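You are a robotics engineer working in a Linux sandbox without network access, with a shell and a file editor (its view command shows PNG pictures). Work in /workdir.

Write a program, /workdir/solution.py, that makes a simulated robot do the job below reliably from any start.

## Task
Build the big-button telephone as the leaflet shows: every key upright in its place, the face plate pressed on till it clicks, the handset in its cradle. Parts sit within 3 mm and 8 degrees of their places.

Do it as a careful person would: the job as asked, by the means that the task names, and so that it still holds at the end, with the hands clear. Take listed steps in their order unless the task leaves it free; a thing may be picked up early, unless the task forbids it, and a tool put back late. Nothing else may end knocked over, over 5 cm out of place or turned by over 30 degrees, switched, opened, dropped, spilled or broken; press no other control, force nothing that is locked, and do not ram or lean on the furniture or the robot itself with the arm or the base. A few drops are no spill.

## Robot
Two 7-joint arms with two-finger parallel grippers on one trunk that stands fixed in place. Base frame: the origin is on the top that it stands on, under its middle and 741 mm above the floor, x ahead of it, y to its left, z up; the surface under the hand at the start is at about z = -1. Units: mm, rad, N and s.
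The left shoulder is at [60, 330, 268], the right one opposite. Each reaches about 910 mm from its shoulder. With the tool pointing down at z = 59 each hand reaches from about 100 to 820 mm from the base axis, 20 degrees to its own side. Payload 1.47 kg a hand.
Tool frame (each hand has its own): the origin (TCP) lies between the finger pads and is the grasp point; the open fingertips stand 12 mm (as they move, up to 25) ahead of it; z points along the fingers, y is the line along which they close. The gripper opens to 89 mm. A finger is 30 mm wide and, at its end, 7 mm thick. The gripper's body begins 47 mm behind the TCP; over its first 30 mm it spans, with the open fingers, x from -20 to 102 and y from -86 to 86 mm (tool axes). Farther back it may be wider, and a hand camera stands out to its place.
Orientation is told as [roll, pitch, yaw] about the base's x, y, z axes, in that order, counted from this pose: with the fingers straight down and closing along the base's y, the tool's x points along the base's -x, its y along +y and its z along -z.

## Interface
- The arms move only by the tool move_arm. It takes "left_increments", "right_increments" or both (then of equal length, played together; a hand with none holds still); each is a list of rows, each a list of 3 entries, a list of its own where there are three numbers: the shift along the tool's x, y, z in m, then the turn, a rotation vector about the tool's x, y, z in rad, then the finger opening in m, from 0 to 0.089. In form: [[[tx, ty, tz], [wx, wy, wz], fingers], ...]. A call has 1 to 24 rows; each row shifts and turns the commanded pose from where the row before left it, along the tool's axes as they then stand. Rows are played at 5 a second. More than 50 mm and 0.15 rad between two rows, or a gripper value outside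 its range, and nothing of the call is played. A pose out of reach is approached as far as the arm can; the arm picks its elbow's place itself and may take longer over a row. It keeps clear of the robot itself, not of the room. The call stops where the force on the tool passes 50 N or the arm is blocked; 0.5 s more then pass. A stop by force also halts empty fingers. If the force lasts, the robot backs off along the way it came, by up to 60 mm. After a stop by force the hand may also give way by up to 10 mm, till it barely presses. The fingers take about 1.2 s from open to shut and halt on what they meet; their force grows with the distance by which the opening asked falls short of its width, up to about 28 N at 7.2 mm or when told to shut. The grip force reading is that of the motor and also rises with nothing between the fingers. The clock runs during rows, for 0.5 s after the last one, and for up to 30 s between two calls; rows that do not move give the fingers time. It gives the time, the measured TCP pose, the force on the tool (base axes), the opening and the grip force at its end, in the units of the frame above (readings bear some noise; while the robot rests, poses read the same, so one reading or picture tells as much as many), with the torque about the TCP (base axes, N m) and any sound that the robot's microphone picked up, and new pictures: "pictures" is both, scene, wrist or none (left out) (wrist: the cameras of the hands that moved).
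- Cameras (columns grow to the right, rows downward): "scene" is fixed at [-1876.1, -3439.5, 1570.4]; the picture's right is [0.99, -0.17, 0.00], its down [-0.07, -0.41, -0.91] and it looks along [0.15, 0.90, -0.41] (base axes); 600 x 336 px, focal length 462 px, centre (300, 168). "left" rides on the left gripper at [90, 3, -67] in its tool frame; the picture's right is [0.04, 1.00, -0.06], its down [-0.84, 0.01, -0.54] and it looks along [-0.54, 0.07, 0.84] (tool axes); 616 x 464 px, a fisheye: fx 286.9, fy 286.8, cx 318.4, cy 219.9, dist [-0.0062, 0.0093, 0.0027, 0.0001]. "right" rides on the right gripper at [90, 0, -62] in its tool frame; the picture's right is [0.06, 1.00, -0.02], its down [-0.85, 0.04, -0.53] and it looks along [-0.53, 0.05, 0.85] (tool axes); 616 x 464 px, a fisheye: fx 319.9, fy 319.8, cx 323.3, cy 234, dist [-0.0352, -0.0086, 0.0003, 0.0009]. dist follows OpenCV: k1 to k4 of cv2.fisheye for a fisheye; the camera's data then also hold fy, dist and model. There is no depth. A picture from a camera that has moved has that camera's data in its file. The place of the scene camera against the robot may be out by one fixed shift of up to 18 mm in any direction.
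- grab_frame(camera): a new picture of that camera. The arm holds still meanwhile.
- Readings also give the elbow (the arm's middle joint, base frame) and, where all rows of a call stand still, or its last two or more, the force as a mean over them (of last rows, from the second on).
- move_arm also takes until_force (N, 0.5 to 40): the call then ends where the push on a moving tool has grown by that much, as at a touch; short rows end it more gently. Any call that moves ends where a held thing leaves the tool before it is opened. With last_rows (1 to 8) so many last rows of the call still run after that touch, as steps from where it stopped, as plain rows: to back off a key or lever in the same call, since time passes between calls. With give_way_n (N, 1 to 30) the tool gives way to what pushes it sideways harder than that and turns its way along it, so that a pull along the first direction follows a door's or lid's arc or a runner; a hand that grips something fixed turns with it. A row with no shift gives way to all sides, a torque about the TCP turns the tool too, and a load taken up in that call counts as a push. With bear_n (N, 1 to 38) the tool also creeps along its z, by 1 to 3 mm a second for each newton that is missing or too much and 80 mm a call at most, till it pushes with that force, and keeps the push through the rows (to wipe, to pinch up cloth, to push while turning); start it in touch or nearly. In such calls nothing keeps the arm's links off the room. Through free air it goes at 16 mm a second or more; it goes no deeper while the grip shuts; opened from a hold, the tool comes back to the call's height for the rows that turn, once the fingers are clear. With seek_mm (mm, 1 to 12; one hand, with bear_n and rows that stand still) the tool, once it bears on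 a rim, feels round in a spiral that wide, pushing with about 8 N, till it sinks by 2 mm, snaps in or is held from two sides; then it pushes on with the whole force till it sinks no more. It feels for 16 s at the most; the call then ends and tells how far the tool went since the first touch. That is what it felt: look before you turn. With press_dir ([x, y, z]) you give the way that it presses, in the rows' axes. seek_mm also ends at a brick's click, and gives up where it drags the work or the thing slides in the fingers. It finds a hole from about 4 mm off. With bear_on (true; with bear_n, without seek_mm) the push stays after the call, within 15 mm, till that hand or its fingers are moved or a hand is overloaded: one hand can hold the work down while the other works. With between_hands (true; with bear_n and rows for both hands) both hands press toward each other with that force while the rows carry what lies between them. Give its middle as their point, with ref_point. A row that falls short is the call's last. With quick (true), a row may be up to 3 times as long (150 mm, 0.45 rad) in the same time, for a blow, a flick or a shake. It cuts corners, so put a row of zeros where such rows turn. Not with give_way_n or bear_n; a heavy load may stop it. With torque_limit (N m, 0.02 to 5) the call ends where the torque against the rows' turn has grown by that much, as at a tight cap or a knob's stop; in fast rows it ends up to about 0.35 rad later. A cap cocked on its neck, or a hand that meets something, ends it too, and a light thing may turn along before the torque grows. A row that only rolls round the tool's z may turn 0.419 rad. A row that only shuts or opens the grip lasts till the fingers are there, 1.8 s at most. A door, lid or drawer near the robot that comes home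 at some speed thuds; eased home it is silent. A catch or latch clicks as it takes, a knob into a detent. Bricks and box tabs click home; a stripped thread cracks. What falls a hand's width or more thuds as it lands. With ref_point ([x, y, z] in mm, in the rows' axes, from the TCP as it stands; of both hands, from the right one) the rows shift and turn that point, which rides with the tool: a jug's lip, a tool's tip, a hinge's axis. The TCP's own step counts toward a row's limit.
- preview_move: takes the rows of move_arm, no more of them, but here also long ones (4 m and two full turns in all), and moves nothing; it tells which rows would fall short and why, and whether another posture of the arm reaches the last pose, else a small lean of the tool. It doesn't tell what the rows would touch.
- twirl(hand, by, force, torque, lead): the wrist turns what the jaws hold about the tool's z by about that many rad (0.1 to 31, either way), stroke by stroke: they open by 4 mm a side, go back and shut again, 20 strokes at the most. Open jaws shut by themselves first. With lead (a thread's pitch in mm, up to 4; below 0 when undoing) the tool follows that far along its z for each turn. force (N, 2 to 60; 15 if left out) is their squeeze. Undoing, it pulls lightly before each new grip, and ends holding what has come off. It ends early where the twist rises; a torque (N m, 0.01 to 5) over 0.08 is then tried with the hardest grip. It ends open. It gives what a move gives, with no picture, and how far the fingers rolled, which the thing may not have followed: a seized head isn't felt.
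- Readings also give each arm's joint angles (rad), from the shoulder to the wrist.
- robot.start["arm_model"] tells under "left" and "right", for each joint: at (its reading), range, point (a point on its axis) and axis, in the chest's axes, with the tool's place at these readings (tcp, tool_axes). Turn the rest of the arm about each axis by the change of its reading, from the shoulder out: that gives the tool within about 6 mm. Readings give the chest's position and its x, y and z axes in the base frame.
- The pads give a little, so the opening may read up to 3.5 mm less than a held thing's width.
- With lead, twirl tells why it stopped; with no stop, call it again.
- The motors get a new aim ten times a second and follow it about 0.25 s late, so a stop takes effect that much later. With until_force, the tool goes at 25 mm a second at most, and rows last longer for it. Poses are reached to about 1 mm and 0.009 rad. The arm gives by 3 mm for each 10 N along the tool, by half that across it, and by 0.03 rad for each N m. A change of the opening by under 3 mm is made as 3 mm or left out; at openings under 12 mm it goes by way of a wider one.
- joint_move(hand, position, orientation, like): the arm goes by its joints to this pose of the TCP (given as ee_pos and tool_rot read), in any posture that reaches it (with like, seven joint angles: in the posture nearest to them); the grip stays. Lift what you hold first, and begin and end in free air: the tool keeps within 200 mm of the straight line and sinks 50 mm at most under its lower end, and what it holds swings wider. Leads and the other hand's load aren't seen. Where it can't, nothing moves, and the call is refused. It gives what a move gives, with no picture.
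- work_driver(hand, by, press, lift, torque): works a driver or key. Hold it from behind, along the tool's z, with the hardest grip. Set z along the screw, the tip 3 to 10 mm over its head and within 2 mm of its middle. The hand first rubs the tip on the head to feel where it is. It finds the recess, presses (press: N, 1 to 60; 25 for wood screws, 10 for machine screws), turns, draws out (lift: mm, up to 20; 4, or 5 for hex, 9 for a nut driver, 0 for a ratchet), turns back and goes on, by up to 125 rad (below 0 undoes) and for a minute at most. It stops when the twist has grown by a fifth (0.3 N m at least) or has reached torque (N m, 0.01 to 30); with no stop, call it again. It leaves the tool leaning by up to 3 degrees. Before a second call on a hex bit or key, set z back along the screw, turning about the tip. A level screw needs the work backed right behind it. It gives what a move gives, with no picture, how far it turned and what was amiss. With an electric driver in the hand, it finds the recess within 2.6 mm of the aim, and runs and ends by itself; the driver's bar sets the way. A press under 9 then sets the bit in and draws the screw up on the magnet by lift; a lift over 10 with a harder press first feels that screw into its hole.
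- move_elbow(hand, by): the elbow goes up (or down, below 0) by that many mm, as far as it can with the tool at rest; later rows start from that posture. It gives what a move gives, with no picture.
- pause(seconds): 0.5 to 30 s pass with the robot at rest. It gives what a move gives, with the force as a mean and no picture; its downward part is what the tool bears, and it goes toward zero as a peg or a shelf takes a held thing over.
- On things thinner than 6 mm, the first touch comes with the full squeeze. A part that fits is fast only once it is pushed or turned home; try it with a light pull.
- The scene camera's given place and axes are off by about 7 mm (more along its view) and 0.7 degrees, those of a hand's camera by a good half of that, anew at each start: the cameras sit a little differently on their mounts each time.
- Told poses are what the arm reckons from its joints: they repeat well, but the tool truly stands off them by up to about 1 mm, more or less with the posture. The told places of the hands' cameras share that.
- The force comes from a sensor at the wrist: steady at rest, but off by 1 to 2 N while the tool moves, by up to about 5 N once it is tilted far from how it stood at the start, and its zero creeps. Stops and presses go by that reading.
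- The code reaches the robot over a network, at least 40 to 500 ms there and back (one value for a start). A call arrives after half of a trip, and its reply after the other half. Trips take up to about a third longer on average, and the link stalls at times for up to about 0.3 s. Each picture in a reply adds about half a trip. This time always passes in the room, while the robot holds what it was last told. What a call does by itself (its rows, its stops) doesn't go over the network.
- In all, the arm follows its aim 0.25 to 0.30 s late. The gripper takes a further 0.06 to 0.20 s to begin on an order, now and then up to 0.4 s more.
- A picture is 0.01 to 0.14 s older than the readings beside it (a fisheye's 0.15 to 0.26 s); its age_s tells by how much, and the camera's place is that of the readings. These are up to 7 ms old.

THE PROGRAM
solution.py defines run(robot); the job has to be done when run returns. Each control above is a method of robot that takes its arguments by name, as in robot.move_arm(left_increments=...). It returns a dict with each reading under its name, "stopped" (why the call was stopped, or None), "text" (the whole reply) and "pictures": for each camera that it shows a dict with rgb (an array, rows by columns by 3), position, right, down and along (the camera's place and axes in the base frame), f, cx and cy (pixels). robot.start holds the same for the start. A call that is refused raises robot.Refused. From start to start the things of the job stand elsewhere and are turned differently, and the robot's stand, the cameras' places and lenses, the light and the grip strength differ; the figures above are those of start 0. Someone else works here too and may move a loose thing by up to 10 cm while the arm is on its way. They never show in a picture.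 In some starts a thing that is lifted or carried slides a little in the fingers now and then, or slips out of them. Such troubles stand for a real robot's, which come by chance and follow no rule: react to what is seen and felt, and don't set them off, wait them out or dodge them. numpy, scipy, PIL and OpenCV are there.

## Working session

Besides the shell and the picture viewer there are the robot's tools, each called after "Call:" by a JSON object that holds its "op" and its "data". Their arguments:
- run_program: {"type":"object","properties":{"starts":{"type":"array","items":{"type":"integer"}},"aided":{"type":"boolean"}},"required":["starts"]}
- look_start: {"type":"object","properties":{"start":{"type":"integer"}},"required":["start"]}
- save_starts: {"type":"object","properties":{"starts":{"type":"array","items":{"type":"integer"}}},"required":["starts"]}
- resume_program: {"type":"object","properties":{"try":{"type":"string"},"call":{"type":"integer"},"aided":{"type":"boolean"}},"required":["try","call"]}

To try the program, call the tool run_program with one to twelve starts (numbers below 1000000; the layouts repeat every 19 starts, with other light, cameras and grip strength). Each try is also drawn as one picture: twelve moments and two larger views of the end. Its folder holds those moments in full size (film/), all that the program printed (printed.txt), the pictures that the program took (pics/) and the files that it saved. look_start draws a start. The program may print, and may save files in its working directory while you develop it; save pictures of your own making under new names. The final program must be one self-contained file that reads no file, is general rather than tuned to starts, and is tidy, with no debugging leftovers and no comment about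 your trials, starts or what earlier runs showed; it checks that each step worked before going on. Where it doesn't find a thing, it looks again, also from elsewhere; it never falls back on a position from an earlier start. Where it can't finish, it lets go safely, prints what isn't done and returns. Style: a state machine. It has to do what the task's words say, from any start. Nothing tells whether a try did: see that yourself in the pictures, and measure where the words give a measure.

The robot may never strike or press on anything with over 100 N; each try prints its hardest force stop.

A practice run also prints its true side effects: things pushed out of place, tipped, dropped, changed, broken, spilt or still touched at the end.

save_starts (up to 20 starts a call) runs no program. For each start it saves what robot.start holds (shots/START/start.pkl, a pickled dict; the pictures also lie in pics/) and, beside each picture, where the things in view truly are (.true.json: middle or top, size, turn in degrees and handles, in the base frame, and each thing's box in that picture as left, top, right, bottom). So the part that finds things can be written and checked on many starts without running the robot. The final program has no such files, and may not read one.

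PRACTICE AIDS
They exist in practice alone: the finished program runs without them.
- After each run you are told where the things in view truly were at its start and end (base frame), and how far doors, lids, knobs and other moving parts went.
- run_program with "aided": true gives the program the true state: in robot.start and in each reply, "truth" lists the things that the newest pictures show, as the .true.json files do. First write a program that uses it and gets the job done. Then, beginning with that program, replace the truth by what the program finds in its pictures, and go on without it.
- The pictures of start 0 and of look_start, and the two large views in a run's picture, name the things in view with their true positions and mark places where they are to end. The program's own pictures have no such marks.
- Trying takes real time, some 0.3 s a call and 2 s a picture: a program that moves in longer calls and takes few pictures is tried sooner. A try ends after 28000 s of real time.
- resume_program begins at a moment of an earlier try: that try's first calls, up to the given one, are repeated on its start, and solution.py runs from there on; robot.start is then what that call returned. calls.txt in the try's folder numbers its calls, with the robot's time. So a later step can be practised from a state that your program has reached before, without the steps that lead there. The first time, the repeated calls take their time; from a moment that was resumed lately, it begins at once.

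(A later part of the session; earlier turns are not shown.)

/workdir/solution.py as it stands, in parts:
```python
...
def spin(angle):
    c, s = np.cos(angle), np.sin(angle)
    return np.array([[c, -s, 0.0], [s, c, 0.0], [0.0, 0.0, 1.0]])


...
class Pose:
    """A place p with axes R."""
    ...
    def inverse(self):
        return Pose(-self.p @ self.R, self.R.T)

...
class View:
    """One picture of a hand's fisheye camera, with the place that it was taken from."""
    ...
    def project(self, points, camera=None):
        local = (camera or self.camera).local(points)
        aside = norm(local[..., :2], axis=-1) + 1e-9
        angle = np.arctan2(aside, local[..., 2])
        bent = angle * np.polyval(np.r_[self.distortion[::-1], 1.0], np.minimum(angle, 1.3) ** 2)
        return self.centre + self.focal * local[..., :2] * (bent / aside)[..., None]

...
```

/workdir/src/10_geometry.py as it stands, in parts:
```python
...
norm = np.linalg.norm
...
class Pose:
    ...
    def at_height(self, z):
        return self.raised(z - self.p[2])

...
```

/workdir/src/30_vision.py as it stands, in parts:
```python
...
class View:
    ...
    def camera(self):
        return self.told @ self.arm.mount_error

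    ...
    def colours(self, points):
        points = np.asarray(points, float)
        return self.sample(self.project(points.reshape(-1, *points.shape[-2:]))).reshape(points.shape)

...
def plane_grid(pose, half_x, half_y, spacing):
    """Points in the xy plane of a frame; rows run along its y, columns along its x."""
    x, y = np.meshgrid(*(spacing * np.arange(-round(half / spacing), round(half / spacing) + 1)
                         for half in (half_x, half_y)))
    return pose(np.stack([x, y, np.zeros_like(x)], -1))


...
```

```bash
cd /workdir; cat src/20_arm.py
```

```text
# --------------------------------------------------------------------------- arms

WIDE_OPEN = 89.0
ROWS_A_CALL = 24
TWIST_LIMIT = np.radians(186)
WRIST_REACH = (150.0, 640.0)


def tip_length(opening):
    """How far the fingertips stand ahead of the TCP; they swing on 55 mm links."""
    return np.sqrt(55.0 ** 2 - (opening / 2 - 9.0) ** 2) - 30.3


def finger_blocks(opening):
    tip, inner = tip_length(opening), opening / 2
    return [block for side in (1, -1) for block in (
        Box((-15, side * inner, tip - 46), (15, side * (inner + 7), tip)),
        Box((-8, side * inner, tip - 46), (8, side * (inner + 16), tip - 16)))]


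def hand_blocks(opening):
    """The finger links, the gripper's body, the wrist and the camera."""
    tip, inner = tip_length(opening), opening / 2
    links = [block for side in (1, -1) for block in (
        Box((-16, side * inner, -50), (18, side * (inner + 26), tip - 32)),
        Box((-16, side * 10, -70), (18, side * (inner / 2 + 64), tip - 52)))]
    return links + [Box((-28, -60, -150), (28, 60, -47)), Box((-42, -42, -290), (42, 42, -150)),
                    Box((70, -18, -95), (106, 18, -47))]


class Arm:
    """One arm: keeps track of its commanded pose and turns poses into rows."""

    def __init__(self, robot, side):
        self.robot, self.side = robot, side
        self.outward = 1 if side == "left" else -1
        self.shoulder = np.add(robot.start["chest position"], robot.start["arm_model"][side]["point"][1])
        self.reply = robot.start
        self.aim = self.pose
        self.opening = min(self.width + 0.2, WIDE_OPEN)
        self.mount_error = Pose()
        self.camera_in_tool = self.pose.inverse() @ View(self).camera

    def reading(self, name):
        return np.array(self.reply[f"{self.side}_{name}"], float)

    @property
    def pose(self):
        axes = Rotation.from_euler("xyz", self.reading("tool_rot")).as_matrix() @ FINGERS_DOWN
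        return Pose(self.reading("ee_pos"), axes)

    @property
    def width(self):
        return float(self.reading("gripper_width"))

    @property
    def force(self):
        return self.reading("contact_force")

    def wrist(self, pose):
        return pose((0.0, 0.0, -247.0))

    def heading(self, pose):
        x, y, _ = self.wrist(pose) - self.shoulder
        return np.arctan2(y, x)

    def reach_margin(self, pose):
        """How far the wrist joint is from the nearest and the farthest that it can go."""
        span = pose.R.T @ (self.wrist(pose) - self.shoulder)
        distance = np.hypot(norm(span[:2]) - 76.0, span[2])
        return min(distance - WRIST_REACH[0], WRIST_REACH[1] - distance)

    def twist(self, pose):
        """The last joint's turn for this pose, 0 with the camera on the side away from the shoulder."""
        return wrap(lean_and_yaw(pose.R @ FINGERS_DOWN)[1] - self.heading(pose) + np.pi)

    def twist_now(self):
        joint = self.outward * self.reading("joint angles")[6]
        return joint + wrap(self.twist(self.aim) - joint)

    def twist_after(self, twist, pose):
        """The twist at `pose`, reached the short way round if the last joint allows it."""
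        nearest = twist + wrap(self.twist(pose) - twist)
        return nearest if abs(nearest) <= TWIST_LIMIT else self.twist(pose)

    def rows(self, poses):
        rows = []
        for before, after in zip([self.aim] + poses, poses):
            step = before.inverse() @ after
            rows.append([(step.p / 1000).tolist(), turn_vector(step.R).tolist(), self.opening / 1000])
        return rows

    def can_follow(self, poses):
        """Asks the robot whether the arm would get through these poses."""
        picked = np.unique(np.linspace(0, len(poses) - 1, ROWS_A_CALL).round().astype(int))
        try:
            reply = self.robot.preview_move(**{f"{self.side}_increments": self.rows([poses[i] for i in picked])})
        except self.robot.Refused:
            return False
        trace("preview", reply["text"]) if "fall short" in reply["text"] else None  # DEV
        return "fall short" not in reply["text"]

    def play(self, poses, opening=None, settle=0, picture=False, **options):
        """Goes through the poses, one a row, then rests for `settle` rows. Tells why it stopped, if it did."""
        if opening is not None:
            self.opening = float(np.clip(opening, 0, WIDE_OPEN))
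        poses = list(poses) or [self.aim]
        poses += [poses[-1]] * max(settle, 2 * picture)
        while poses:
            now, poses = poses[:ROWS_A_CALL], poses[ROWS_A_CALL:]
            if picture and not poses:
                options["pictures"] = "wrist"
            self.reply = self.robot.move_arm(**{f"{self.side}_increments": self.rows(now)}, **options)
            trace_move(self, now, options)  # DEV
            if self.reply["stopped"] or "bear_n" in options:
                self.aim = self.pose
                return self.reply["stopped"]
            self.aim = now[-1]
        return None

    def trust_readings(self):
        """In free air the commanded pose lies within the arm's resolution of the measured one."""
        pose = self.pose
        shift = np.clip(0.8 * (self.aim.p - pose.p), -0.7, 0.7)
        rotation = np.clip(0.9 * turn_vector(self.aim.R @ pose.R.T), -0.007, 0.007)
        self.aim = pose.moved(shift, rotation)

    def line(self, *targets, step=30.0):
        """Poses along straight lines from the commanded pose through the targets."""
        poses = []
        for start, end in zip((self.aim,) + targets, targets):
            shift, rotation = end.p - start.p, turn_vector(end.R @ start.R.T)
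            count = int(np.ceil(max(norm(shift) / step, norm(rotation) / 0.145, 1e-6)))
            poses += [start.moved(shift * k / count, rotation * k / count) for k in range(1, count + 1)]
        return poses

    def go(self, *targets, step=30.0, **options):
        return self.play(self.line(*targets, step=step), **options)

    def grip(self, opening):
        self.play([], opening=opening)

    def raise_elbow(self):
        """Undoes the sideways swing that the elbow takes on near the last joint's limit."""
        if abs(self.reading("joint angles")[4]) > 0.7 and abs(self.reading("joint angles")[2]) > 0.9:
            self.reply = self.robot.move_elbow(hand=self.side, by=300)
            trace_move(self, [self.aim], {"elbow": 1})  # DEV

    def look(self):
        """The newest picture of this hand's camera, taken now unless the last move brought one."""
        if self.side not in self.reply["pictures"]:
            self.reply = {**self.reply, "pictures": self.robot.grab_frame(camera=self.side)["pictures"]}
        return trace_view(View(self))  # DEV
        return View(self)
```

```bash
cd /workdir; cat src/30_vision.py src/40_housing.py
```

```text
# --------------------------------------------------------------------------- pictures

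class View:
    """One picture of a hand's fisheye camera, with the place that it was taken from."""

    def __init__(self, arm):
        picture = arm.reply["pictures"][arm.side]
        self.arm, self.tool, self.opening = arm, arm.pose, arm.width
        self.rgb = cv2.GaussianBlur(np.asarray(picture["rgb"], np.float32), (0, 0), 0.6)
        self.focal = np.array([picture["f"], picture.get("fy", picture["f"])])
        self.centre = np.array([picture["cx"], picture["cy"]])
        self.distortion = np.array(picture["dist"])
        axes = np.column_stack([picture["right"], picture["down"], picture["along"]])
        self.told = Pose(picture["position"], Rotation.from_matrix(axes).as_matrix())

    @property
    def camera(self):
        return self.told @ self.arm.mount_error

    def project(self, points, camera=None):
        local = (camera or self.camera).local(points)
        aside = norm(local[..., :2], axis=-1) + 1e-9
        angle = np.arctan2(aside, local[..., 2])
        bent = angle * np.polyval(np.r_[self.distortion[::-1], 1.0], np.minimum(angle, 1.3) ** 2)
        return self.centre + self.focal * local[..., :2] * (bent / aside)[..., None]

    def sees(self, points, blocks=()):
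        """Tells for each point whether it is in the picture and hidden by neither the hand nor the blocks."""
        pixels, eye = self.project(points), self.camera.p
        seen = ((pixels > 3) & (pixels < np.array(self.rgb.shape[1::-1]) - 4)).all(-1)
        seen &= norm(pixels - self.centre, axis=-1) < 0.48 * self.rgb.shape[1]
        rays = self.tool.local(points) - self.tool.local(eye)
        near_hand = seen & (rays[..., 0] < -0.55 * rays[..., 2])
        hand = [block.placed(self.tool) for block in finger_blocks(self.opening) + hand_blocks(self.opening)[:-2]]
        seen[near_hand] = ~np.any([block.hides(eye, points[near_hand], 1.0) for block in hand], axis=0)
        for block in blocks:
            seen &= ~block.hides(eye, points)
        return seen

    def sample(self, pixels):
        pixels = pixels.astype(np.float32)
        return cv2.remap(self.rgb, pixels[..., 0], pixels[..., 1], cv2.INTER_CUBIC, borderMode=cv2.BORDER_REPLICATE)

    def colours(self, points):
        points = np.asarray(points, float)
        return self.sample(self.project(points.reshape(-1, *points.shape[-2:]))).reshape(points.shape)

    def on_level(self, point, z):
        """Where the line of sight through a point crosses the height z."""
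        eye = self.camera.p
        return eye + (point - eye) * (z - eye[2]) / (point[2] - eye[2])


def plane_grid(pose, half_x, half_y, spacing):
    """Points in the xy plane of a frame; rows run along its y, columns along its x."""
    x, y = np.meshgrid(*(spacing * np.arange(-round(half / spacing), round(half / spacing) + 1)
                         for half in (half_x, half_y)))
    return pose(np.stack([x, y, np.zeros_like(x)], -1))


# An edge model has a row for each sample: its point, its tangent, a direction across the
# edge, and the change of colour that is expected in that direction (zero for any change).
LIGHTER = np.ones(3) / 3
DARKER = -LIGHTER
ANY_CHANGE = np.zeros(3)


def straight_edge(start, end, across, change, spacing, margin=2.5):
    start, end = np.array(start, float), np.array(end, float)
    length = norm(end - start)
    tangent = (end - start) / length
    along = np.linspace(margin, length - margin, max(3, round(length / spacing)))
    return np.hstack([start + along[:, None] * tangent, np.tile(np.r_[tangent, across, change], (len(along), 1))])


def rectangle_edges(centre, size, change, spacing=5.0):
    """A level rectangle; the change of colour is counted outward."""
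    half, sides = np.array([size[0] / 2, size[1] / 2, 0]), []
    for quarter in range(4):
        outward, along, _ = spin(quarter * np.pi / 2).T
        middle = centre + outward * half
        sides.append(straight_edge(middle - along * half, middle + along * half, outward, change, spacing))
    return np.vstack(sides)


def circle_edges(centre, radius, change, count=32):
    angles = np.arange(count) * 2 * np.pi / count
    outward = np.column_stack([np.cos(angles), np.sin(angles), np.zeros(count)])
    return np.hstack([centre + radius * outward, np.cross(UP, outward), outward, np.tile(change, (count, 1))])


def outline_edges(box, eye, rounding, change, spacing=3.0):
    """The outline of a block with rounded edges as it is seen from `eye`."""
    eye, unit, edges = box.pose.local(eye), np.eye(3), []
    for k, sign_i, sign_j in itertools.product(range(3), (1, -1), (1, -1)):
        i, j = (k + 1) % 3, (k + 2) % 3
        if (sign_i * eye[i] > box.half[i]) != (sign_j * eye[j] > box.half[j]):
            diagonal = sign_i * unit[i] + sign_j * unit[j]
            axis = diagonal * (box.half - rounding)
            outward = np.cross(unit[k], eye - axis)
            outward *= np.sign(outward @ diagonal) / norm(outward)
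            middle, along = axis + rounding * outward, unit[k] * box.half
            edges.append(straight_edge(middle - along, middle + along, outward, change, spacing, rounding + 1.5))
    return placed_edges(np.vstack(edges), box.pose)


def placed_edges(edges, pose, scale=1.0):
    return np.hstack([pose(scale * edges[:, :3]), edges[:, 3:6] @ pose.R.T, edges[:, 6:9] @ pose.R.T, edges[:, 9:]])


class EdgeMatch:
    """For each sample of an edge model, the likeliest edge within `radius` pixels in a view."""

    def __init__(self, view, camera, edges, radius):
        pixels = view.project(edges[:, :3], camera)
        tangent = view.project(edges[:, :3] + 0.1 * edges[:, 3:6], camera) - pixels
        across = view.project(edges[:, :3] + 0.1 * edges[:, 6:9], camera) - pixels
        tangent /= norm(tangent, axis=1, keepdims=True) + 1e-12
        self.normal = tangent[:, ::-1] * (-1, 1)
        self.normal *= np.where((self.normal * across).sum(1, keepdims=True) < 0, -1, 1)

        offsets = np.arange(-radius - 1, radius + 1.1, 0.5)
        spots = pixels[:, None] + offsets[:, None] * self.normal[:, None]
        profile = sum(view.sample(spots + k * tangent[:, None]) for k in (-1.2, 0, 1.2)) / 3
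        slope = profile[:, 2:] - profile[:, :-2]
        strength = np.where(edges[:, 9:].any(1, keepdims=True), (slope * edges[:, None, 9:]).sum(2),
                            norm(slope, axis=2) / np.sqrt(3) - 0.7)
        before, here, after, offsets = strength[:, :-2], strength[:, 1:-1], strength[:, 2:], offsets[2:-2]
        peaks = (here > 1.5) & (here >= before) & (here >= after)
        best = np.arange(len(edges)), np.argmax(peaks * here * np.exp(-(offsets / radius) ** 2), 1)
        bend = np.minimum(before[best] - 2 * here[best] + after[best], -1e-6)
        offset = offsets[best[1]] + np.clip(0.25 * (before[best] - after[best]) / bend, -0.5, 0.5)
        self.view, self.found, self.pixels = view, peaks[best], pixels + offset[:, None] * self.normal

    def errors(self, camera, points):
        return ((self.view.project(points, camera) - self.pixels) * self.normal).sum(1)[self.found]


def fit_edges(views, models, arrange, leeway, radii):
    """Finds the unknowns that lay an edge model for each view onto the edges in its picture.

    `arrange(unknowns)` gives the model's pose and scale and each view's camera. `leeway` tells how
    far each unknown may be from zero. Gives the unknowns and each view's share of samples that fit.
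    """
    leeway = np.asarray(leeway, float)
    unknowns = np.zeros(len(leeway))

    def errors(values):
        pose, scale, cameras = arrange(values * leeway)
        return [match.errors(camera, pose(scale * model[:, :3]))
                for match, camera, model in zip(matches, cameras, models)]

    for radius in radii:
        pose, scale, cameras = arrange(unknowns * leeway)
        matches = [EdgeMatch(view, camera, placed_edges(model, pose, scale), radius)
                   for view, camera, model in zip(views, cameras, models)]
        error = np.concatenate(errors(unknowns))
        slopes = np.column_stack([(np.concatenate(errors(unknowns + 1e-3 * unit)) - error) / 1e-3
                                  for unit in np.eye(len(leeway))])
        step = np.zeros(len(leeway))
        for tolerance in np.maximum(radius / np.arange(1.0, 6.0), 0.7):
            weights = 1 / (1 + ((error + slopes @ step) / tolerance) ** 2) ** 2
            step = -np.linalg.solve(slopes.T * weights @ slopes + np.eye(len(leeway)),
                                    slopes.T @ (weights * error) + unknowns)
        unknowns += step
    shares = [np.sum(abs(error) < 0.9) / len(model) for error, model in zip(errors(unknowns), models)]
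    return unknowns * leeway, shares


def find_outlines(view, edges, z, yaws, spacing, count, scales=(1.0,)):
    """Searches a view for a level edge model at height z. Gives the likeliest (score, pose, scale)."""
    eye = view.camera.p
    middle = view.on_level(view.camera((0.0, -0.3, 1.0)), z)
    extent = 1.3 * (eye[2] - z)
    grid = plane_grid(Pose(middle), extent, extent, spacing)
    picture = cv2.GaussianBlur(np.log(np.maximum(view.colours(grid), 0) + 25), (0, 0), 0.7)
    dx, dy = cv2.Sobel(picture, -1, 1, 0, scale=1 / 8), cv2.Sobel(picture, -1, 0, 1, scale=1 / 8)
    weight = view.sees(grid) / ((dx * dx + dy * dy).sum(2) + 0.003)
    fields = [cv2.GaussianBlur((field.sum(2) * weight).astype(np.float32), (0, 0), 0.7)
              for field in (dx * dx - dy * dy, 2 * dx * dy)]

    trials = list(itertools.product(yaws, scales))
    best, best_trial = np.full(grid.shape[:2], -1.0, np.float32), np.zeros(grid.shape[:2], int)
    for index, (yaw, scale) in enumerate(trials):
        model = placed_edges(edges, Pose(R=spin(yaw)), scale / spacing)
        cells = model[:, :2].round().astype(int)
        half, angles, score = abs(cells).max(), 2 * np.arctan2(model[:, 7], model[:, 6]), 0
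        for field, values in zip(fields, (np.cos(angles), np.sin(angles))):
            kernel = np.zeros((2 * half + 1, 2 * half + 1), np.float32)
            np.add.at(kernel, (cells[:, 1] + half, cells[:, 0] + half), values / len(model))
            score = score + cv2.filter2D(field, -1, kernel, borderType=cv2.BORDER_CONSTANT)
        best_trial[score > best] = index
        best = np.maximum(best, score)

    found = []
    for _ in range(count):
        row, column = np.unravel_index(best.argmax(), best.shape)
        yaw, scale = trials[best_trial[row, column]]
        found.append((float(best[row, column]), Pose(grid[row, column], spin(yaw)), scale))
        cv2.circle(best, (int(column), int(row)), round(12 / spacing), -1.0, -1)
    return found


# --------------------------------------------------------------------------- the housing

class Housing:
    """The telephone's base. Its frame lies in the middle of its deck; sizes are for scale 1."""

    SIZE = np.array([202.0, 188.0, 21.0])
    KEYPAD, KEY_PITCH = np.array([33.7, -33.5, 0.0]), np.array([32.0, 25.0])
    BOARD_POCKET, SPEAKER_RING = np.array([33.7, 54.9, 0.0]), np.array([-67.2, 0.1, 0.0])
    STEM_HEIGHT = 10.6
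    EDGES = np.vstack([
        rectangle_edges(KEYPAD, KEY_PITCH * (3, 4), LIGHTER),
        rectangle_edges(BOARD_POCKET, (107.4, 53.6), LIGHTER),
        rectangle_edges(SPEAKER_RING + (0, 64.4, 0), (47.9, 48.9), LIGHTER, 4.0),
        rectangle_edges(SPEAKER_RING - (0, 64.4, 0), (47.9, 48.9), LIGHTER, 4.0),
        circle_edges(SPEAKER_RING + 3.8 * UP, 17.6, LIGHTER, 20),
        circle_edges(SPEAKER_RING + 3.8 * UP, 20.15, DARKER, 20),
        rectangle_edges(-1.5 * UP, (200.6, 187.4), DARKER, 10.0)])

    def __init__(self, pose, scale):
        self.pose, self.scale = pose, scale

    @classmethod
    def find(cls, view):
        """Searches an overview picture for the housing. Gives None if it does not show."""
        found = []
        for _, pose, scale in find_outlines(view, cls.EDGES, cls.SIZE[2] + 4, np.radians(np.arange(0, 360, 3.0)),
                                            4.0, 3, (0.94, 0.98, 1.02, 1.06)):
            housing = cls(pose, scale)
            found.append((housing.refit([view], (10, 10, 0.01, 0.1, 0.05), (10, 6, 4, 2)), housing))
        share, housing = max(found, key=lambda entry: entry[0])
        trace("housing", [round(entry[0], 2) for entry in found], housing.pose, housing.scale)  # DEV
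        return housing if share > 0.5 else None

    def refit(self, views, leeway, radii, mount_leeway=(0.0, 0.0), blocks=(), least_share=0.0):
        """Fits the place, turn and size of the housing, and the error of the camera's mount, to the views."""
        arm = views[0].arm
        models = [self.EDGES[view.sees(self.pose(self.scale * self.EDGES[:, :3]), blocks)] for view in views]
        if min(map(len, models)) < 50:
            return 0.0

        def arrange(unknowns):
            mount_error = arm.mount_error @ Pose(unknowns[5:8], turn(unknowns[8:]))
            return (self.pose.moved(unknowns[:3], unknowns[3] * UP), self.scale + unknowns[4],
                    [view.told @ mount_error for view in views])

        unknowns, shares = fit_edges(views, models, arrange, np.r_[leeway, np.repeat(mount_leeway, 3)], radii)
        if min(shares) >= least_share:
            self.pose, self.scale, cameras = arrange(unknowns)
            arm.mount_error = views[0].told.inverse() @ cameras[0]
        return min(shares)

    def spot(self, point):
        """The frame, with the housing's axes, at a point of its drawing."""
        return self.pose @ Pose(self.scale * np.asarray(point))
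```

```bash
cd /workdir; cat dev/trace.py dev/x5.py; cat runs/008_start7/printed.txt | grep -v "^ *$" | cut -c1-220 | grep -E "housing|CAL|CLOSE|TRUE|OTHER" | head -70
```

```text
# DEV-ONLY tracing
import pickle, time
np.set_printoptions(precision=2, suppress=True, linewidth=220)
_N = [0]; _T0 = time.time(); TRUTH = {}
def trace(*a): print("   ", *a)
def _truth(r):
    for t in r.get("truth") or []: TRUTH[t["name"]] = t
def trace_move(arm, now, options):
    r = arm.reply; _truth(r); e = arm.pose.p - now[-1].p
    extra = [l for l in r["text"].split("\n") if not l.startswith(("time", "left_", "right_", "chest", "stopped", "left joints", "right joints"))]
    print("      mv", arm.side[0], "t%.1f" % r["time"], "n%d" % len(now), arm.pose.p, "rot", np.degrees(arm.reading("tool_rot")).round(1), "e", e.round(1), "F", arm.force, "w", arm.width, r[arm.side + "_grip_force"],
          "q", arm.reading("joint angles").round(1), {k: v for k, v in options.items() if k != "pictures"} or "", r["stopped"] or "", extra or "")
def trace_view(v):
    r = v.arm.reply; _truth(r)
    d = dict(picture={k: x for k, x in r["pictures"][v.arm.side].items() if k != "rgb"}, png=cv2.imencode(".png", np.asarray(r["pictures"][v.arm.side]["rgb"]))[1], side=v.arm.side,
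             tool=(v.tool.p, v.tool.R), width=v.opening, mount=(v.arm.mount_error.p, v.arm.mount_error.R), truth=dict(TRUTH), time=r["time"])
    pickle.dump(d, open("w%03d.pkl" % _N[0], "wb")); v.number = _N[0]; print("      view", _N[0], "cpu %.0f real %.0f" % (time.process_time(), time.time() - _T0)); _N[0] += 1
    return v

def eye_pose(arm, C, yaw, lean):
    R = spin(yaw) @ turn((0, lean, 0)) @ FINGERS_DOWN
    return Pose(np.array(C) - R @ arm.camera_in_tool.p, R)
def fly(arm, T, **k):
    t0 = arm.twist_now(); t1 = arm.twist_after(t0, T); A = arm.aim
    l0, y0 = lean_and_yaw(A.R @ FINGERS_DOWN); l1, y1 = lean_and_yaw(T.R @ FINGERS_DOWN)
    dy = t1 - t0 + wrap(arm.heading(T) - arm.heading(A))
    n = int(np.ceil(max(norm(T.p - A.p) / 40, np.hypot(dy, norm(l1 - l0)) / .13, 1)))
    arm.go(*[Pose(A.p + (T.p - A.p) * s, turn(l0 + (l1 - l0) * s) @ spin(y0 + dy * s) @ FINGERS_DOWN) for s in np.arange(1, n + 1) / n], step=45, **k)
    arm.trust_readings()
def shot(arm, C, yaw, lean):
    fly(arm, eye_pose(arm, C, yaw, lean), picture=True); return arm.look()
def calib(arm, H):
    o = arm.outward; z = H.pose.p[2]; c = H.pose.p; V = []
    for yaw, lean, back, h in ((0, .5, 0, 150), (o * 1.4, -.2, 110, 130), (o * 2.8, .15, 60, 140)):
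        V.append(shot(arm, c + spin(yaw) @ [-back, 0, h], yaw, lean))
    return V
def run(robot):
    _truth(robot.start)
    L, R = Arm(robot, "left"), Arm(robot, "right")
    park = lambda a: fly(a, Pose((330, a.outward * 460, 330), spin(a.outward * .8) @ FINGERS_DOWN))
    park(R)
    H = None
    for arm, spots in ((L, [(130, 140, 0, .45), (440, 170, 0, .25), (420, 460, .5, .3), (260, 430, .7, .3)]), (R, [(130, -150, 0, .45), (290, -70, 0, .3), (440, -50, 0, .25), (440, -320, -.3, .25), (250, -320, -.4, .3)])):
        o = arm.outward
        v = shot(arm, (270, 180 * o + 30, 400), .2 * o, .25)
        if H is None: H = Housing.find(v)
        else: print(H.refit([v], (.01, .01, .01, 1e-4, 1e-5), (10, 6, 4, 2), (3, .005)))
        V = [v] + calib(arm, H)
        print("CAL", H.refit(V, (10, 10, 10, .05, .05), (30, 20, 12, 8, 4, 2, 2), (4, .01)), H.pose, H.scale, arm.mount_error.p, turn_vector(arm.mount_error.R) * 100)
        for x, y, yaw, lean in spots: shot(arm, (x, y, 235), yaw, lean)
        if CLOSE:
            for name, t in list(TRUTH.items()):
                c = np.array(t["centre"])
                if (c[1] > 200) != (o > 0) or not any(k in name for k in ("keycap", "circuit", "display", "speaker", "handset", "face plate")): continue
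                if norm(c[:2] - arm.shoulder[:2]) < 200 or c[0] < 190: continue
                print("CLOSE", name, _N[0])
                hd = np.arctan2(*(c - arm.shoulder)[1::-1])
                if "keycap" in name: shots = [(hd + o * .5, .0, 25, 110)]
                elif "handset" in name or "plate" in name: shots = [(hd + o * .4, 0, 100, 150), (hd + o * 1.5, -.3, 130, 90), (hd + o * 1.5, .3, 0, 160), (hd + o * 2.6, 0, 60, 160)]
                else: shots = [(hd + o * .3, 0, 20, 120), (hd + o * .3, -.2, 110, 100), (hd + o * 1.4, 0, 70, 120)]
                for yaw, lean, back, h in shots: shot(arm, c + spin(yaw) @ [-back, 0, h + t["size"][2] / 2], yaw, lean)
        arm.go(arm.aim.at_height(200))
        if o > 0: shot(arm, (430, 100, 330), 0, -.8)
        park(arm); arm.raise_elbow()
    for k in ("telephone base", "telephone leaflet", "blue telephone board", "face plate"): print("TRUE", TRUTH.get(k))
    print("OTHER", [(k, t["centre"], t["size"]) for k, t in TRUTH.items() if "keycap" not in k and "telephone" not in k][3:])
    pickle.dump(dict(truth=TRUTH, mounts={a.side: (a.mount_error.p, a.mount_error.R) for a in (L, R)}, housing=(H.pose.p, H.pose.R, H.scale)), open("end.pkl", "wb"))
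    print(" " * 3200)
    housing [np.float64(0.95), np.float64(0.95), np.float64(0.39)] (304.7, 50.0, 25.0) yaw -85.3 tilt 0.0 0.9939222897849173
CAL 0.9396551724137931 (300.8, 53.6, 20.9) yaw -84.9 tilt 0.0 0.9916122805635004 [ 3.77 -4.52  3.47] [ 0.22  0.32 -0.62]
CLOSE speaker capsule 8
CLOSE cordless handset 11
CAL 0.9129213483146067 (300.3, 53.8, 20.1) yaw -85.2 tilt 0.0 0.9966095275854717 [-2.5   1.55 -8.39] [0.01 0.64 0.26]
CLOSE telephone circuit board 25
CLOSE display module 28
CLOSE two keycap 31
CLOSE three keycap 32
CLOSE four keycap 33
CLOSE five keycap 34
CLOSE six keycap 35
CLOSE seven keycap 36
CLOSE eight keycap 37
CLOSE nine keycap 38
CLOSE star keycap 39
CLOSE zero keycap 40
CLOSE hash keycap 41
TRUE {'name': 'telephone base', 'centre': [301.0, 53.0, 15.0], 'size': [201.0, 187.0, 32.0], 'yaw': -85.0, 'tilt': 0, 'foot_top_z': [-1.0, 31.0]}
TRUE {'name': 'telephone leaflet', 'centre': [615.0, 37.0, 121.0], 'size': [408.0, 187.0, 258.0], 'yaw': -87.0, 'tilt': 0, 'foot_top_z': [-8.0, 250.0]}
TRUE {'name': 'blue telephone board', 'centre': [333.0, 23.0, 0.0], 'size': [842.0, 325.0, 16.0], 'yaw': -85.0, 'tilt': 0, 'foot_top_z': [-8.0, 8.0]}
TRUE {'name': 'face plate', 'centre': [267.0, 254.0, 14.0], 'size': [121.0, 174.0, 16.0], 'yaw': -83.0, 'tilt': 0, 'foot_top_z': [6.0, 22.0]}
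OTHER [('face plate', [267.0, 254.0, 14.0], [121.0, 174.0, 16.0]), ('router leaflet', [701.0, -197.0, -194.0], [408.0, 187.0, 258.0]), ('folded yellow t-shirt', [357.0, -265.0, -305.0], [215.0, 244.0, 21.0]), ('green pil
```

```bash
cd /workdir; cat > dev/build.sh <<'EOF'
#!/bin/bash
# usage: build.sh final | dev [extra files]
cd /workdir
mode=$1; shift
if [ "$mode" = final ]; then
  cat src/*.py | grep -v '# DEV$' > solution.py
else
  cat src/*.py dev/trace.py "$@" > solution.py
fi
python3 -m py_compile solution.py && wc -l solution.py
EOF
chmod +x dev/build.sh
cat > dev/off.py <<'EOF'
"""offline loading of the library and saved views"""
import glob, pickle, os, sys, time
_src = "".join(open(f).read() for f in sorted(glob.glob("/workdir/src/*.py")))
open("/tmp/lib_all.py", "w").write(_src)
exec(compile(_src, "/tmp/lib_all.py", "exec"))
np.set_printoptions(precision=2, suppress=True, linewidth=220)
def trace(*a): print("   ", *a)
def trace_view(v): return v
class FakeArm(Arm):
    def __init__(self, side):
        self.side = side; self.mount_error = Pose(); self.outward = 1 if side == "left" else -1
        self.shoulder = np.array([60., 330 * self.outward, 268.])
    pose = None; width = None
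def load(run, numbers=None, final_mount=True):
    if not os.path.isdir(run): run = glob.glob(f"/workdir/runs/{run}")[0]
    arms = {s: FakeArm(s) for s in ("left", "right")}; views = {}
    for f in sorted(glob.glob(run + "/w*.pkl")):
        n = int(f[-7:-4]); d = pickle.load(open(f, "rb")); a = arms[d["side"]]
        a.mount_error = Pose(*d["mount"])
        if numbers is not None and n not in numbers: continue
        pic = dict(d["picture"], rgb=cv2.imdecode(d["png"], 1))
        a.reply = {"pictures": {a.side: pic}}; a.pose = Pose(*d["tool"]); a.width = d["width"]
        v = View(a); v.truth = d["truth"]; v.raw = pic["rgb"]; v.number = n; v.time = d["time"]; views[n] = v
        a.camera_in_tool = a.pose.inverse() @ v.told
    return views
def save(name, rgb): cv2.imwrite("/workdir/view/" + name, np.clip(rgb, 0, 255).astype(np.uint8)[..., ::-1] if rgb.ndim == 3 else np.clip(rgb, 0, 255).astype(np.uint8))
def tile(ims, cols, labels=None):
    h = max(i.shape[0] for i in ims); w = max(i.shape[1] for i in ims); rows = -(-len(ims) // cols)
    out = np.zeros((rows * h, cols * w, 3), np.uint8)
    for k, i in enumerate(ims):
        i = np.ascontiguousarray(np.clip(i if i.ndim == 3 else np.dstack([i] * 3), 0, 255).astype(np.uint8))
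        if labels is not None: cv2.putText(i, str(labels[k]), (3, 14), 0, .5, (255, 60, 60), 1, cv2.LINE_AA)
        out[k // cols * h:k // cols * h + i.shape[0], k % cols * w:k % cols * w + i.shape[1]] = i
    return out
def crop(v, point, half, zoom, marks=()):
    c = v.project(np.array(point, float)); M = np.array([[zoom, 0, zoom * (half - c[0])], [0, zoom, zoom * (half - c[1])]])
    im = cv2.warpAffine(v.raw, M, (int(2 * half * zoom),) * 2, flags=cv2.INTER_CUBIC)
    for k, pts in enumerate(marks):
        for p in v.project(np.asarray(pts, float).reshape(-1, 3)) @ M[:, :2].T + M[:, 2]:
            cv2.circle(im, tuple((p * 16).astype(int).tolist()), 16, [(255, 0, 0), (255, 255, 0), (0, 255, 255), (255, 0, 255)][k % 4], -1, cv2.LINE_AA, 4)
    return im
def true_pose(t): return Pose(t["centre"], spin(np.radians(t["yaw"])))
EOF
cat > dev/m.py <<'EOF'
import sys; sys.path.insert(0, "/workdir/dev")
from off import *
run = sys.argv[1]; nums = [int(a) for s in sys.argv[2].split(",") for a in (range(int(s.split("-")[0]), int(s.split("-")[1]) + 1) if "-" in s else [s])]
sc = float(sys.argv[3]) if len(sys.argv) > 3 else 1; cols = int(sys.argv[4]) if len(sys.argv) > 4 else 3
V = load(run, nums); nums = [n for n in nums if n in V]
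save("m.png", tile([cv2.resize(V[n].raw, None, fx=sc, fy=sc, interpolation=cv2.INTER_AREA if sc < 1 else cv2.INTER_CUBIC) for n in nums], cols, nums))
EOF
grep -E "housing|CAL|CLOSE|TRUE" runs/008_start13/printed.txt | cut -c1-200; python3 dev/m.py 008_start7 8-14,25-30 0.75 4
```

```text
    housing [np.float64(0.91), np.float64(0.91), np.float64(0.91)] (346.3, 50.0, 25.0) yaw -92.7 tilt 0.0 1.0204467639469201
CAL 0.7243589743589743 (350.8, 45.4, 23.5) yaw -92.6 tilt 0.0 1.0245956683264956 [-1.13  2.37  2.8 ] [-0.13 -0.85 -0.29]
CLOSE six keycap 8
CLOSE cordless handset 9
CAL 0.9325842696629213 (350.6, 44.9, 22.5) yaw -92.8 tilt 0.0 1.0315964459366371 [ 2.78 -1.79  3.8 ] [ 0.01 -0.05  0.06]
CLOSE telephone circuit board 23
CLOSE display module 26
CLOSE one keycap 29
CLOSE two keycap 30
CLOSE three keycap 31
CLOSE five keycap 32
CLOSE seven keycap 33
CLOSE eight keycap 34
CLOSE nine keycap 35
CLOSE star keycap 36
CLOSE zero keycap 37
CLOSE hash keycap 38
TRUE {'name': 'telephone base', 'centre': [351.0, 45.0, 18.0], 'size': [208.0, 194.0, 33.0], 'yaw': -93.0, 'tilt': 0, 'foot_top_z': [2.0, 34.0]}
TRUE {'name': 'telephone leaflet', 'centre': [656.0, 6.0, 124.0], 'size': [413.0, 190.0, 261.0], 'yaw': -94.0, 'tilt': 0, 'foot_top_z': [-6.0, 255.0]}
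TRUE {'name': 'blue telephone board', 'centre': [379.0, 9.0, 2.0], 'size': [871.0, 337.0, 17.0], 'yaw': -93.0, 'tilt': 0, 'foot_top_z': [-6.0, 11.0]}
TRUE {'name': 'face plate', 'centre': [343.0, 256.0, 17.0], 'size': [125.0, 180.0, 17.0], 'yaw': -91.0, 'tilt': 0, 'foot_top_z': [9.0, 26.0]}
```

View /workdir/view/m.png

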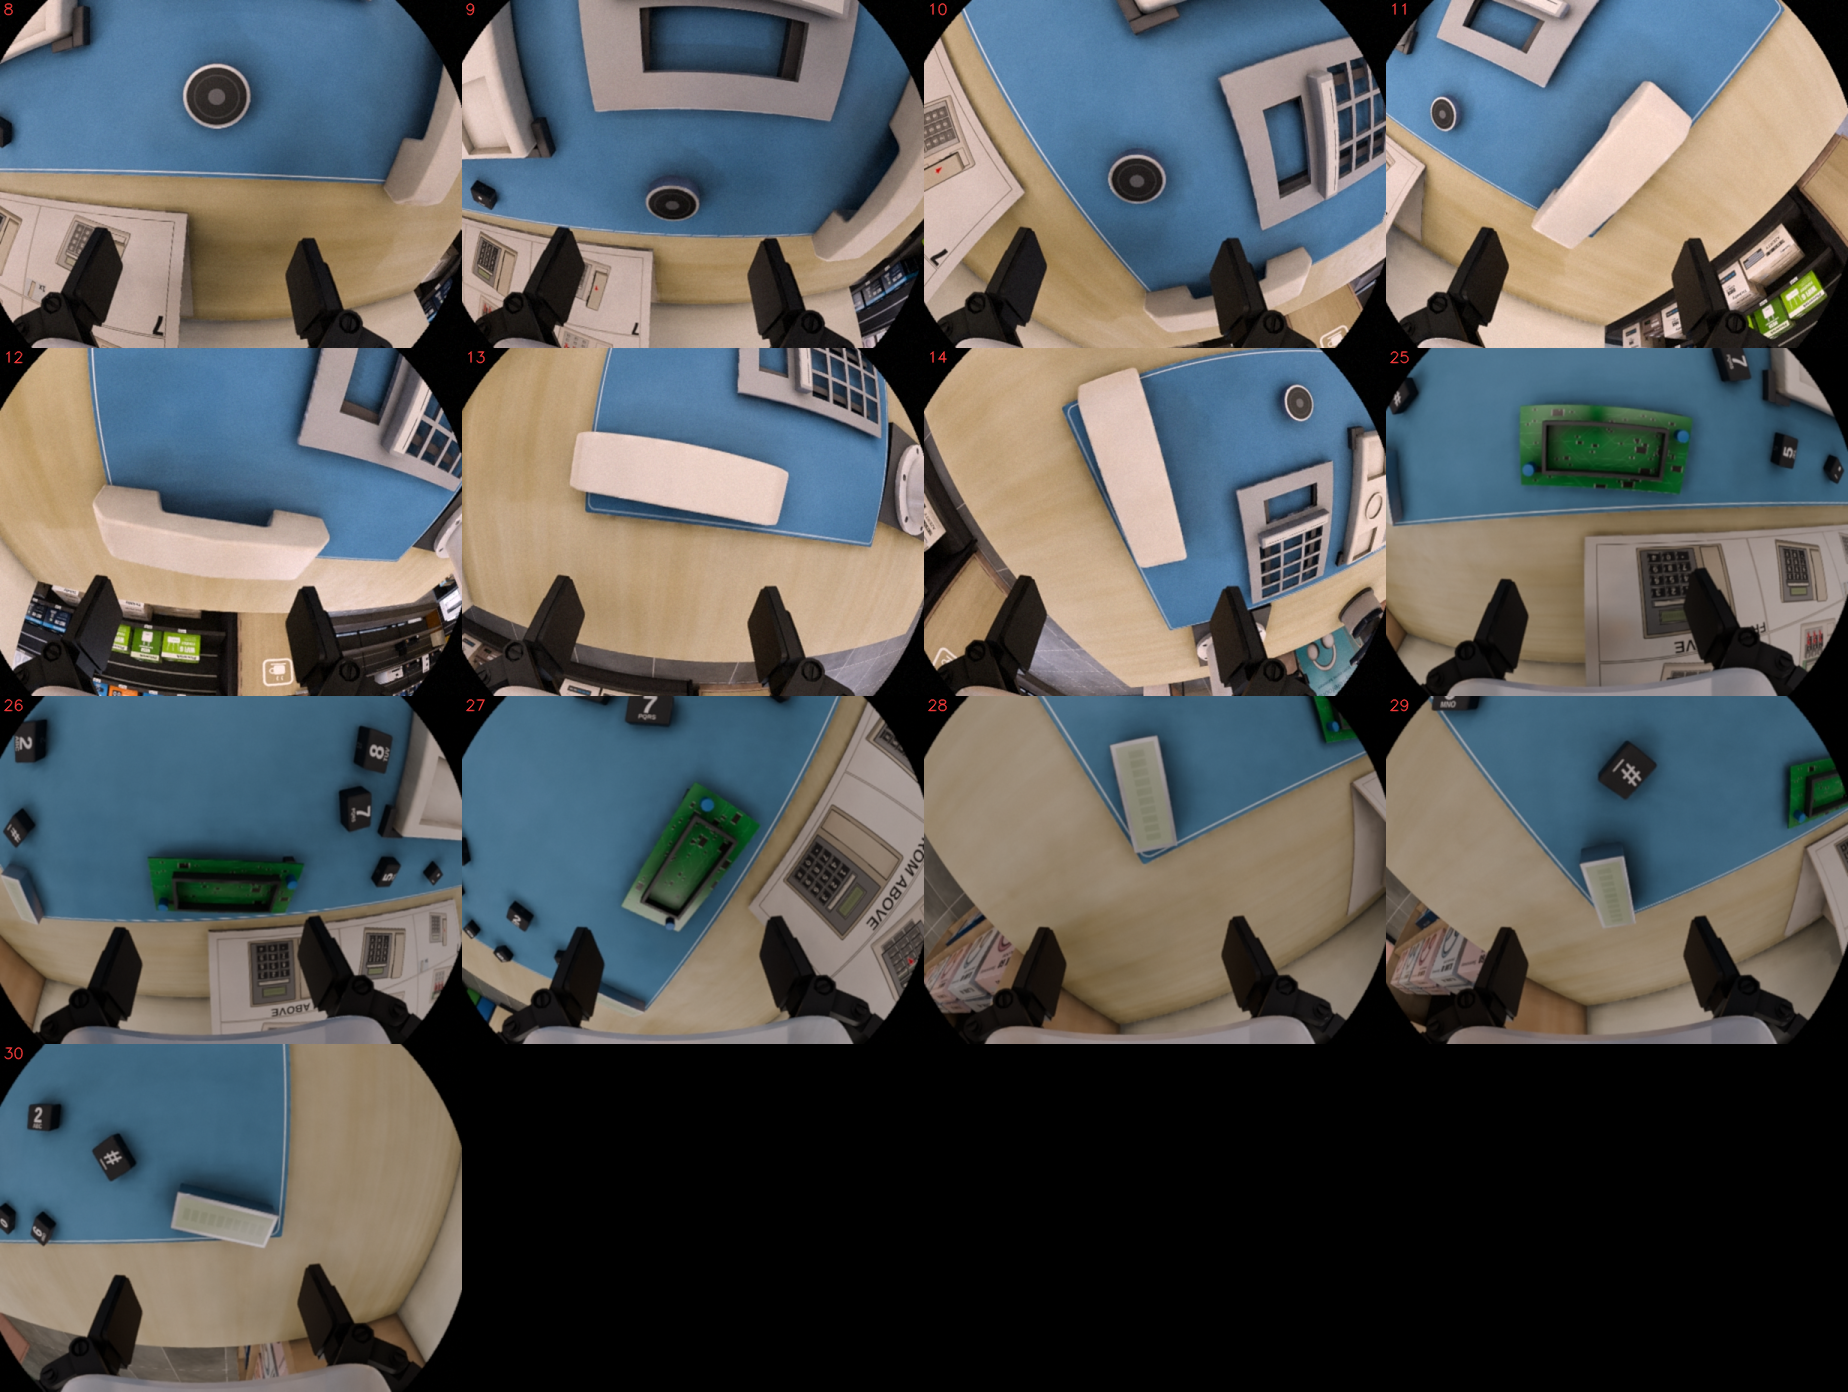

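```bash
cd /workdir; cat > /tmp/a.py <<'EOF'
import sys; sys.path.insert(0, "/workdir/dev")
from off import *
V = load("008_start7"); W = load("008_start13")
for VV in (V, W):
    last = VV[max(VV)]
    for k, t in last.truth.items():
        print(k, {a: b for a, b in t.items() if a not in ("name", "boxes", "box")})
    print()
ims = []; lab = []
for VV, rng in ((V, range(31, 42)), (W, [8] + list(range(29, 39)))):
    for n in rng:
        v = VV[n]
        t = min((t for k, t in v.truth.items() if "keycap" in k), key=lambda t: norm(np.array(t["centre"][:2]) - v.camera.p[:2]))
        P = true_pose(t).at_height(t["foot_top_z"][1])
        ims.append(v.colours(plane_grid(P, 20, 16, .16))[::-1] * 1.4); lab.append(t["name"][:5] + " %d" % t["tilt"])
save("a.png", tile(ims, 6, lab))
EOF
python3 /tmp/a.py | cut -c1-200
```

```text
telephone circuit board {'centre': [464.0, -160.0, 11.0], 'size': [105.0, 52.0, 10.0], 'yaw': 88.0, 'tilt': 0, 'foot_top_z': [6.0, 16.0]}
display module {'centre': [477.0, -276.0, 8.0], 'size': [67.0, 27.0, 17.0], 'yaw': -15.0, 'tilt': 0, 'foot_top_z': [-1.0, 17.0]}
speaker capsule {'centre': [422.0, 248.0, 5.0], 'size': [34.0, 34.0, 11.0], 'yaw': -113.0, 'tilt': 0, 'foot_top_z': [-1.0, 10.0]}
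one keycap {'centre': [244.0, -308.0, 6.0], 'size': [26.0, 19.0, 13.0], 'yaw': 125.0, 'tilt': 0, 'foot_top_z': [-1.0, 13.0]}
two keycap {'centre': [349.0, -284.0, 6.0], 'size': [26.0, 19.0, 13.0], 'yaw': -12.0, 'tilt': 0, 'foot_top_z': [-1.0, 13.0]}
three keycap {'centre': [197.0, -105.0, 6.0], 'size': [26.0, 19.0, 13.0], 'yaw': 81.0, 'tilt': 0, 'foot_top_z': [-1.0, 13.0]}
four keycap {'centre': [260.0, -250.0, 6.0], 'size': [26.0, 19.0, 13.0], 'yaw': -70.0, 'tilt': 0, 'foot_top_z': [-1.0, 13.0]}
five keycap {'centre': [446.0, -19.0, 6.0], 'size': [26.0, 19.0, 13.0], 'yaw': -179.0, 'tilt': 0, 'foot_top_z': [-1.0, 13.0]}
six keycap {'centre': [321.0, -379.0, 6.0], 'size': [26.0, 19.0, 13.0], 'yaw': 48.0, 'tilt': 0, 'foot_top_z': [-1.0, 13.0]}
seven keycap {'centre': [394.0, -80.0, 6.0], 'size': [26.0, 19.0, 13.0], 'yaw': 22.0, 'tilt': 0, 'foot_top_z': [-1.0, 13.0]}
eight keycap {'centre': [352.0, -79.0, 6.0], 'size': [26.0, 19.0, 13.0], 'yaw': -177.0, 'tilt': 0, 'foot_top_z': [-1.0, 13.0]}
nine keycap {'centre': [227.0, -199.0, 6.0], 'size': [26.0, 19.0, 13.0], 'yaw': 3.0, 'tilt': 0, 'foot_top_z': [-1.0, 13.0]}
star keycap {'centre': [447.0, 70.0, 6.0], 'size': [26.0, 19.0, 13.0], 'yaw': 67.0, 'tilt': 0, 'foot_top_z': [-1.0, 13.0]}
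zero keycap {'centre': [265.0, -371.0, 6.0], 'size': [26.0, 19.0, 13.0], 'yaw': -124.0, 'tilt': 0, 'foot_top_z': [-1.0, 13.0]}
hash keycap {'centre': [409.0, -320.0, 6.0], 'size': [26.0, 19.0, 13.0], 'yaw': -62.0, 'tilt': 0, 'foot_top_z': [-1.0, 13.0]}
cordless handset {'centre': [380.0, 406.0, 19.0], 'size': [46.0, 177.0, 40.0], 'yaw': -89.0, 'tilt': 0, 'foot_top_z': [-1.0, 39.0]}
face plate {'centre': [267.0, 254.0, 14.0], 'size': [121.0, 174.0, 16.0], 'yaw': -83.0, 'tilt': 0, 'foot_top_z': [6.0, 22.0]}
telephone base {'centre': [301.0, 53.0, 15.0], 'size': [201.0, 187.0, 32.0], 'yaw': -85.0, 'tilt': 0, 'foot_top_z': [-1.0, 31.0]}
blue telephone board {'centre': [333.0, 23.0, 0.0], 'size': [842.0, 325.0, 16.0], 'yaw': -85.0, 'tilt': 0, 'foot_top_z': [-8.0, 8.0]}
telephone leaflet {'centre': [615.0, 37.0, 121.0], 'size': [408.0, 187.0, 258.0], 'yaw': -87.0, 'tilt': 0, 'foot_top_z': [-8.0, 250.0]}
router leaflet {'centre': [701.0, -197.0, -194.0], 'size': [408.0, 187.0, 258.0], 'yaw': -85.0, 'tilt': 0, 'foot_top_z': [-323.0, -65.0]}
folded yellow t-shirt {'centre': [357.0, -265.0, -305.0], 'size': [215.0, 244.0, 21.0], 'yaw': -88.0, 'tilt': 0, 'foot_top_z': [-317.0, -293.0]}
green pile board {'centre': [352.0, -264.0, -319.0], 'size': [274.0, 317.0, 8.0], 'yaw': -87.0, 'tilt': 0, 'foot_top_z': [-323.0, -315.0]}

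telephone circuit board {'centre': [496.0, -189.0, 14.0], 'size': [109.0, 53.0, 10.0], 'yaw': 88.0, 'tilt': 0, 'foot_top_z': [9.0, 19.0]}
display module {'centre': [470.0, -320.0, 11.0], 'size': [69.0, 28.0, 18.0], 'yaw': 108.0, 'tilt': 0, 'foot_top_z': [2.0, 20.0]}
speaker capsule {'centre': [213.0, -321.0, 7.0], 'size': [36.0, 36.0, 11.0], 'yaw': -26.0, 'tilt': 0, 'foot_top_z': [2.0, 13.0]}
one keycap {'centre': [271.0, -307.0, 9.0], 'size': [27.0, 20.0, 14.0], 'yaw': -14.0, 'tilt': 0, 'foot_top_z': [2.0, 16.0]}
two keycap {'centre': [414.0, -153.0, 9.0], 'size': [27.0, 20.0, 14.0], 'yaw': 33.0, 'tilt': 0, 'foot_top_z': [2.0, 16.0]}
three keycap {'centre': [488.0, -57.0, 9.0], 'size': [27.0, 20.0, 14.0], 'yaw': 77.0, 'tilt': 0, 'foot_top_z': [2.0, 16.0]}
four keycap {'centre': [210.0, -382.0, 9.0], 'size': [27.0, 20.0, 14.0], 'yaw': -149.0, 'tilt': 0, 'foot_top_z': [2.0, 16.0]}
five keycap {'centre': [240.0, -143.0, 9.0], 'size': [27.0, 20.0, 14.0], 'yaw': -36.0, 'tilt': 0, 'foot_top_z': [2.0, 16.0]}
six keycap {'centre': [544.0, 278.0, 9.0], 'size': [27.0, 20.0, 14.0], 'yaw': -180.0, 'tilt': 0, 'foot_top_z': [2.0, 16.0]}
seven keycap {'centre': [453.0, -93.0, 9.0], 'size': [27.0, 20.0, 14.0], 'yaw': -51.0, 'tilt': 0, 'foot_top_z': [2.0, 16.0]}
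eight keycap {'centre': [298.0, -386.0, 9.0], 'size': [27.0, 20.0, 14.0], 'yaw': -143.0, 'tilt': 0, 'foot_top_z': [2.0, 16.0]}
nine keycap {'centre': [425.0, -210.0, 9.0], 'size': [27.0, 20.0, 14.0], 'yaw': 35.0, 'tilt': 0, 'foot_top_z': [2.0, 16.0]}
star keycap {'centre': [437.0, -362.0, 9.0], 'size': [27.0, 20.0, 14.0], 'yaw': 85.0, 'tilt': 0, 'foot_top_z': [2.0, 16.0]}
zero keycap {'centre': [382.0, -181.0, 9.0], 'size': [27.0, 20.0, 14.0], 'yaw': -130.0, 'tilt': 0, 'foot_top_z': [2.0, 16.0]}
hash keycap {'centre': [286.0, -172.0, 9.0], 'size': [27.0, 20.0, 14.0], 'yaw': -79.0, 'tilt': 0, 'foot_top_z': [2.0, 16.0]}
cordless handset {'centre': [356.0, 381.0, 22.0], 'size': [48.0, 183.0, 41.0], 'yaw': -88.0, 'tilt': 0, 'foot_top_z': [2.0, 43.0]}
face plate {'centre': [343.0, 256.0, 17.0], 'size': [125.0, 180.0, 17.0], 'yaw': -91.0, 'tilt': 0, 'foot_top_z': [9.0, 26.0]}
telephone base {'centre': [351.0, 45.0, 18.0], 'size': [208.0, 194.0, 33.0], 'yaw': -93.0, 'tilt': 0, 'foot_top_z': [2.0, 34.0]}
blue telephone board {'centre': [379.0, 9.0, 2.0], 'size': [871.0, 337.0, 17.0], 'yaw': -93.0, 'tilt': 0, 'foot_top_z': [-6.0, 11.0]}
telephone leaflet {'centre': [656.0, 6.0, 124.0], 'size': [413.0, 190.0, 261.0], 'yaw': -94.0, 'tilt': 0, 'foot_top_z': [-6.0, 255.0]}
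yellow t-shirt {'centre': [383.0, 229.0, -291.0], 'corners': [[388.0, 329.0, -312.0], [294.0, 329.0, -306.0], [367.0, 124.0, -308.0], [494.0, 187.0, -315.0]], 'top_z': -233.0, 'own_corners': [[306.0, 
router leaflet {'centre': [716.0, -257.0, -191.0], 'size': [413.0, 190.0, 261.0], 'yaw': -93.0, 'tilt': 0, 'foot_top_z': [-321.0, -60.0]}
folded yellow t-shirt {'centre': [419.0, -277.0, -303.0], 'size': [215.0, 244.0, 21.0], 'yaw': -78.0, 'tilt': 0, 'foot_top_z': [-315.0, -291.0]}
green pile board {'centre': [410.0, -284.0, -317.0], 'size': [269.0, 315.0, 8.0], 'yaw': -78.0, 'tilt': 0, 'foot_top_z': [-321.0, -314.0]}
```

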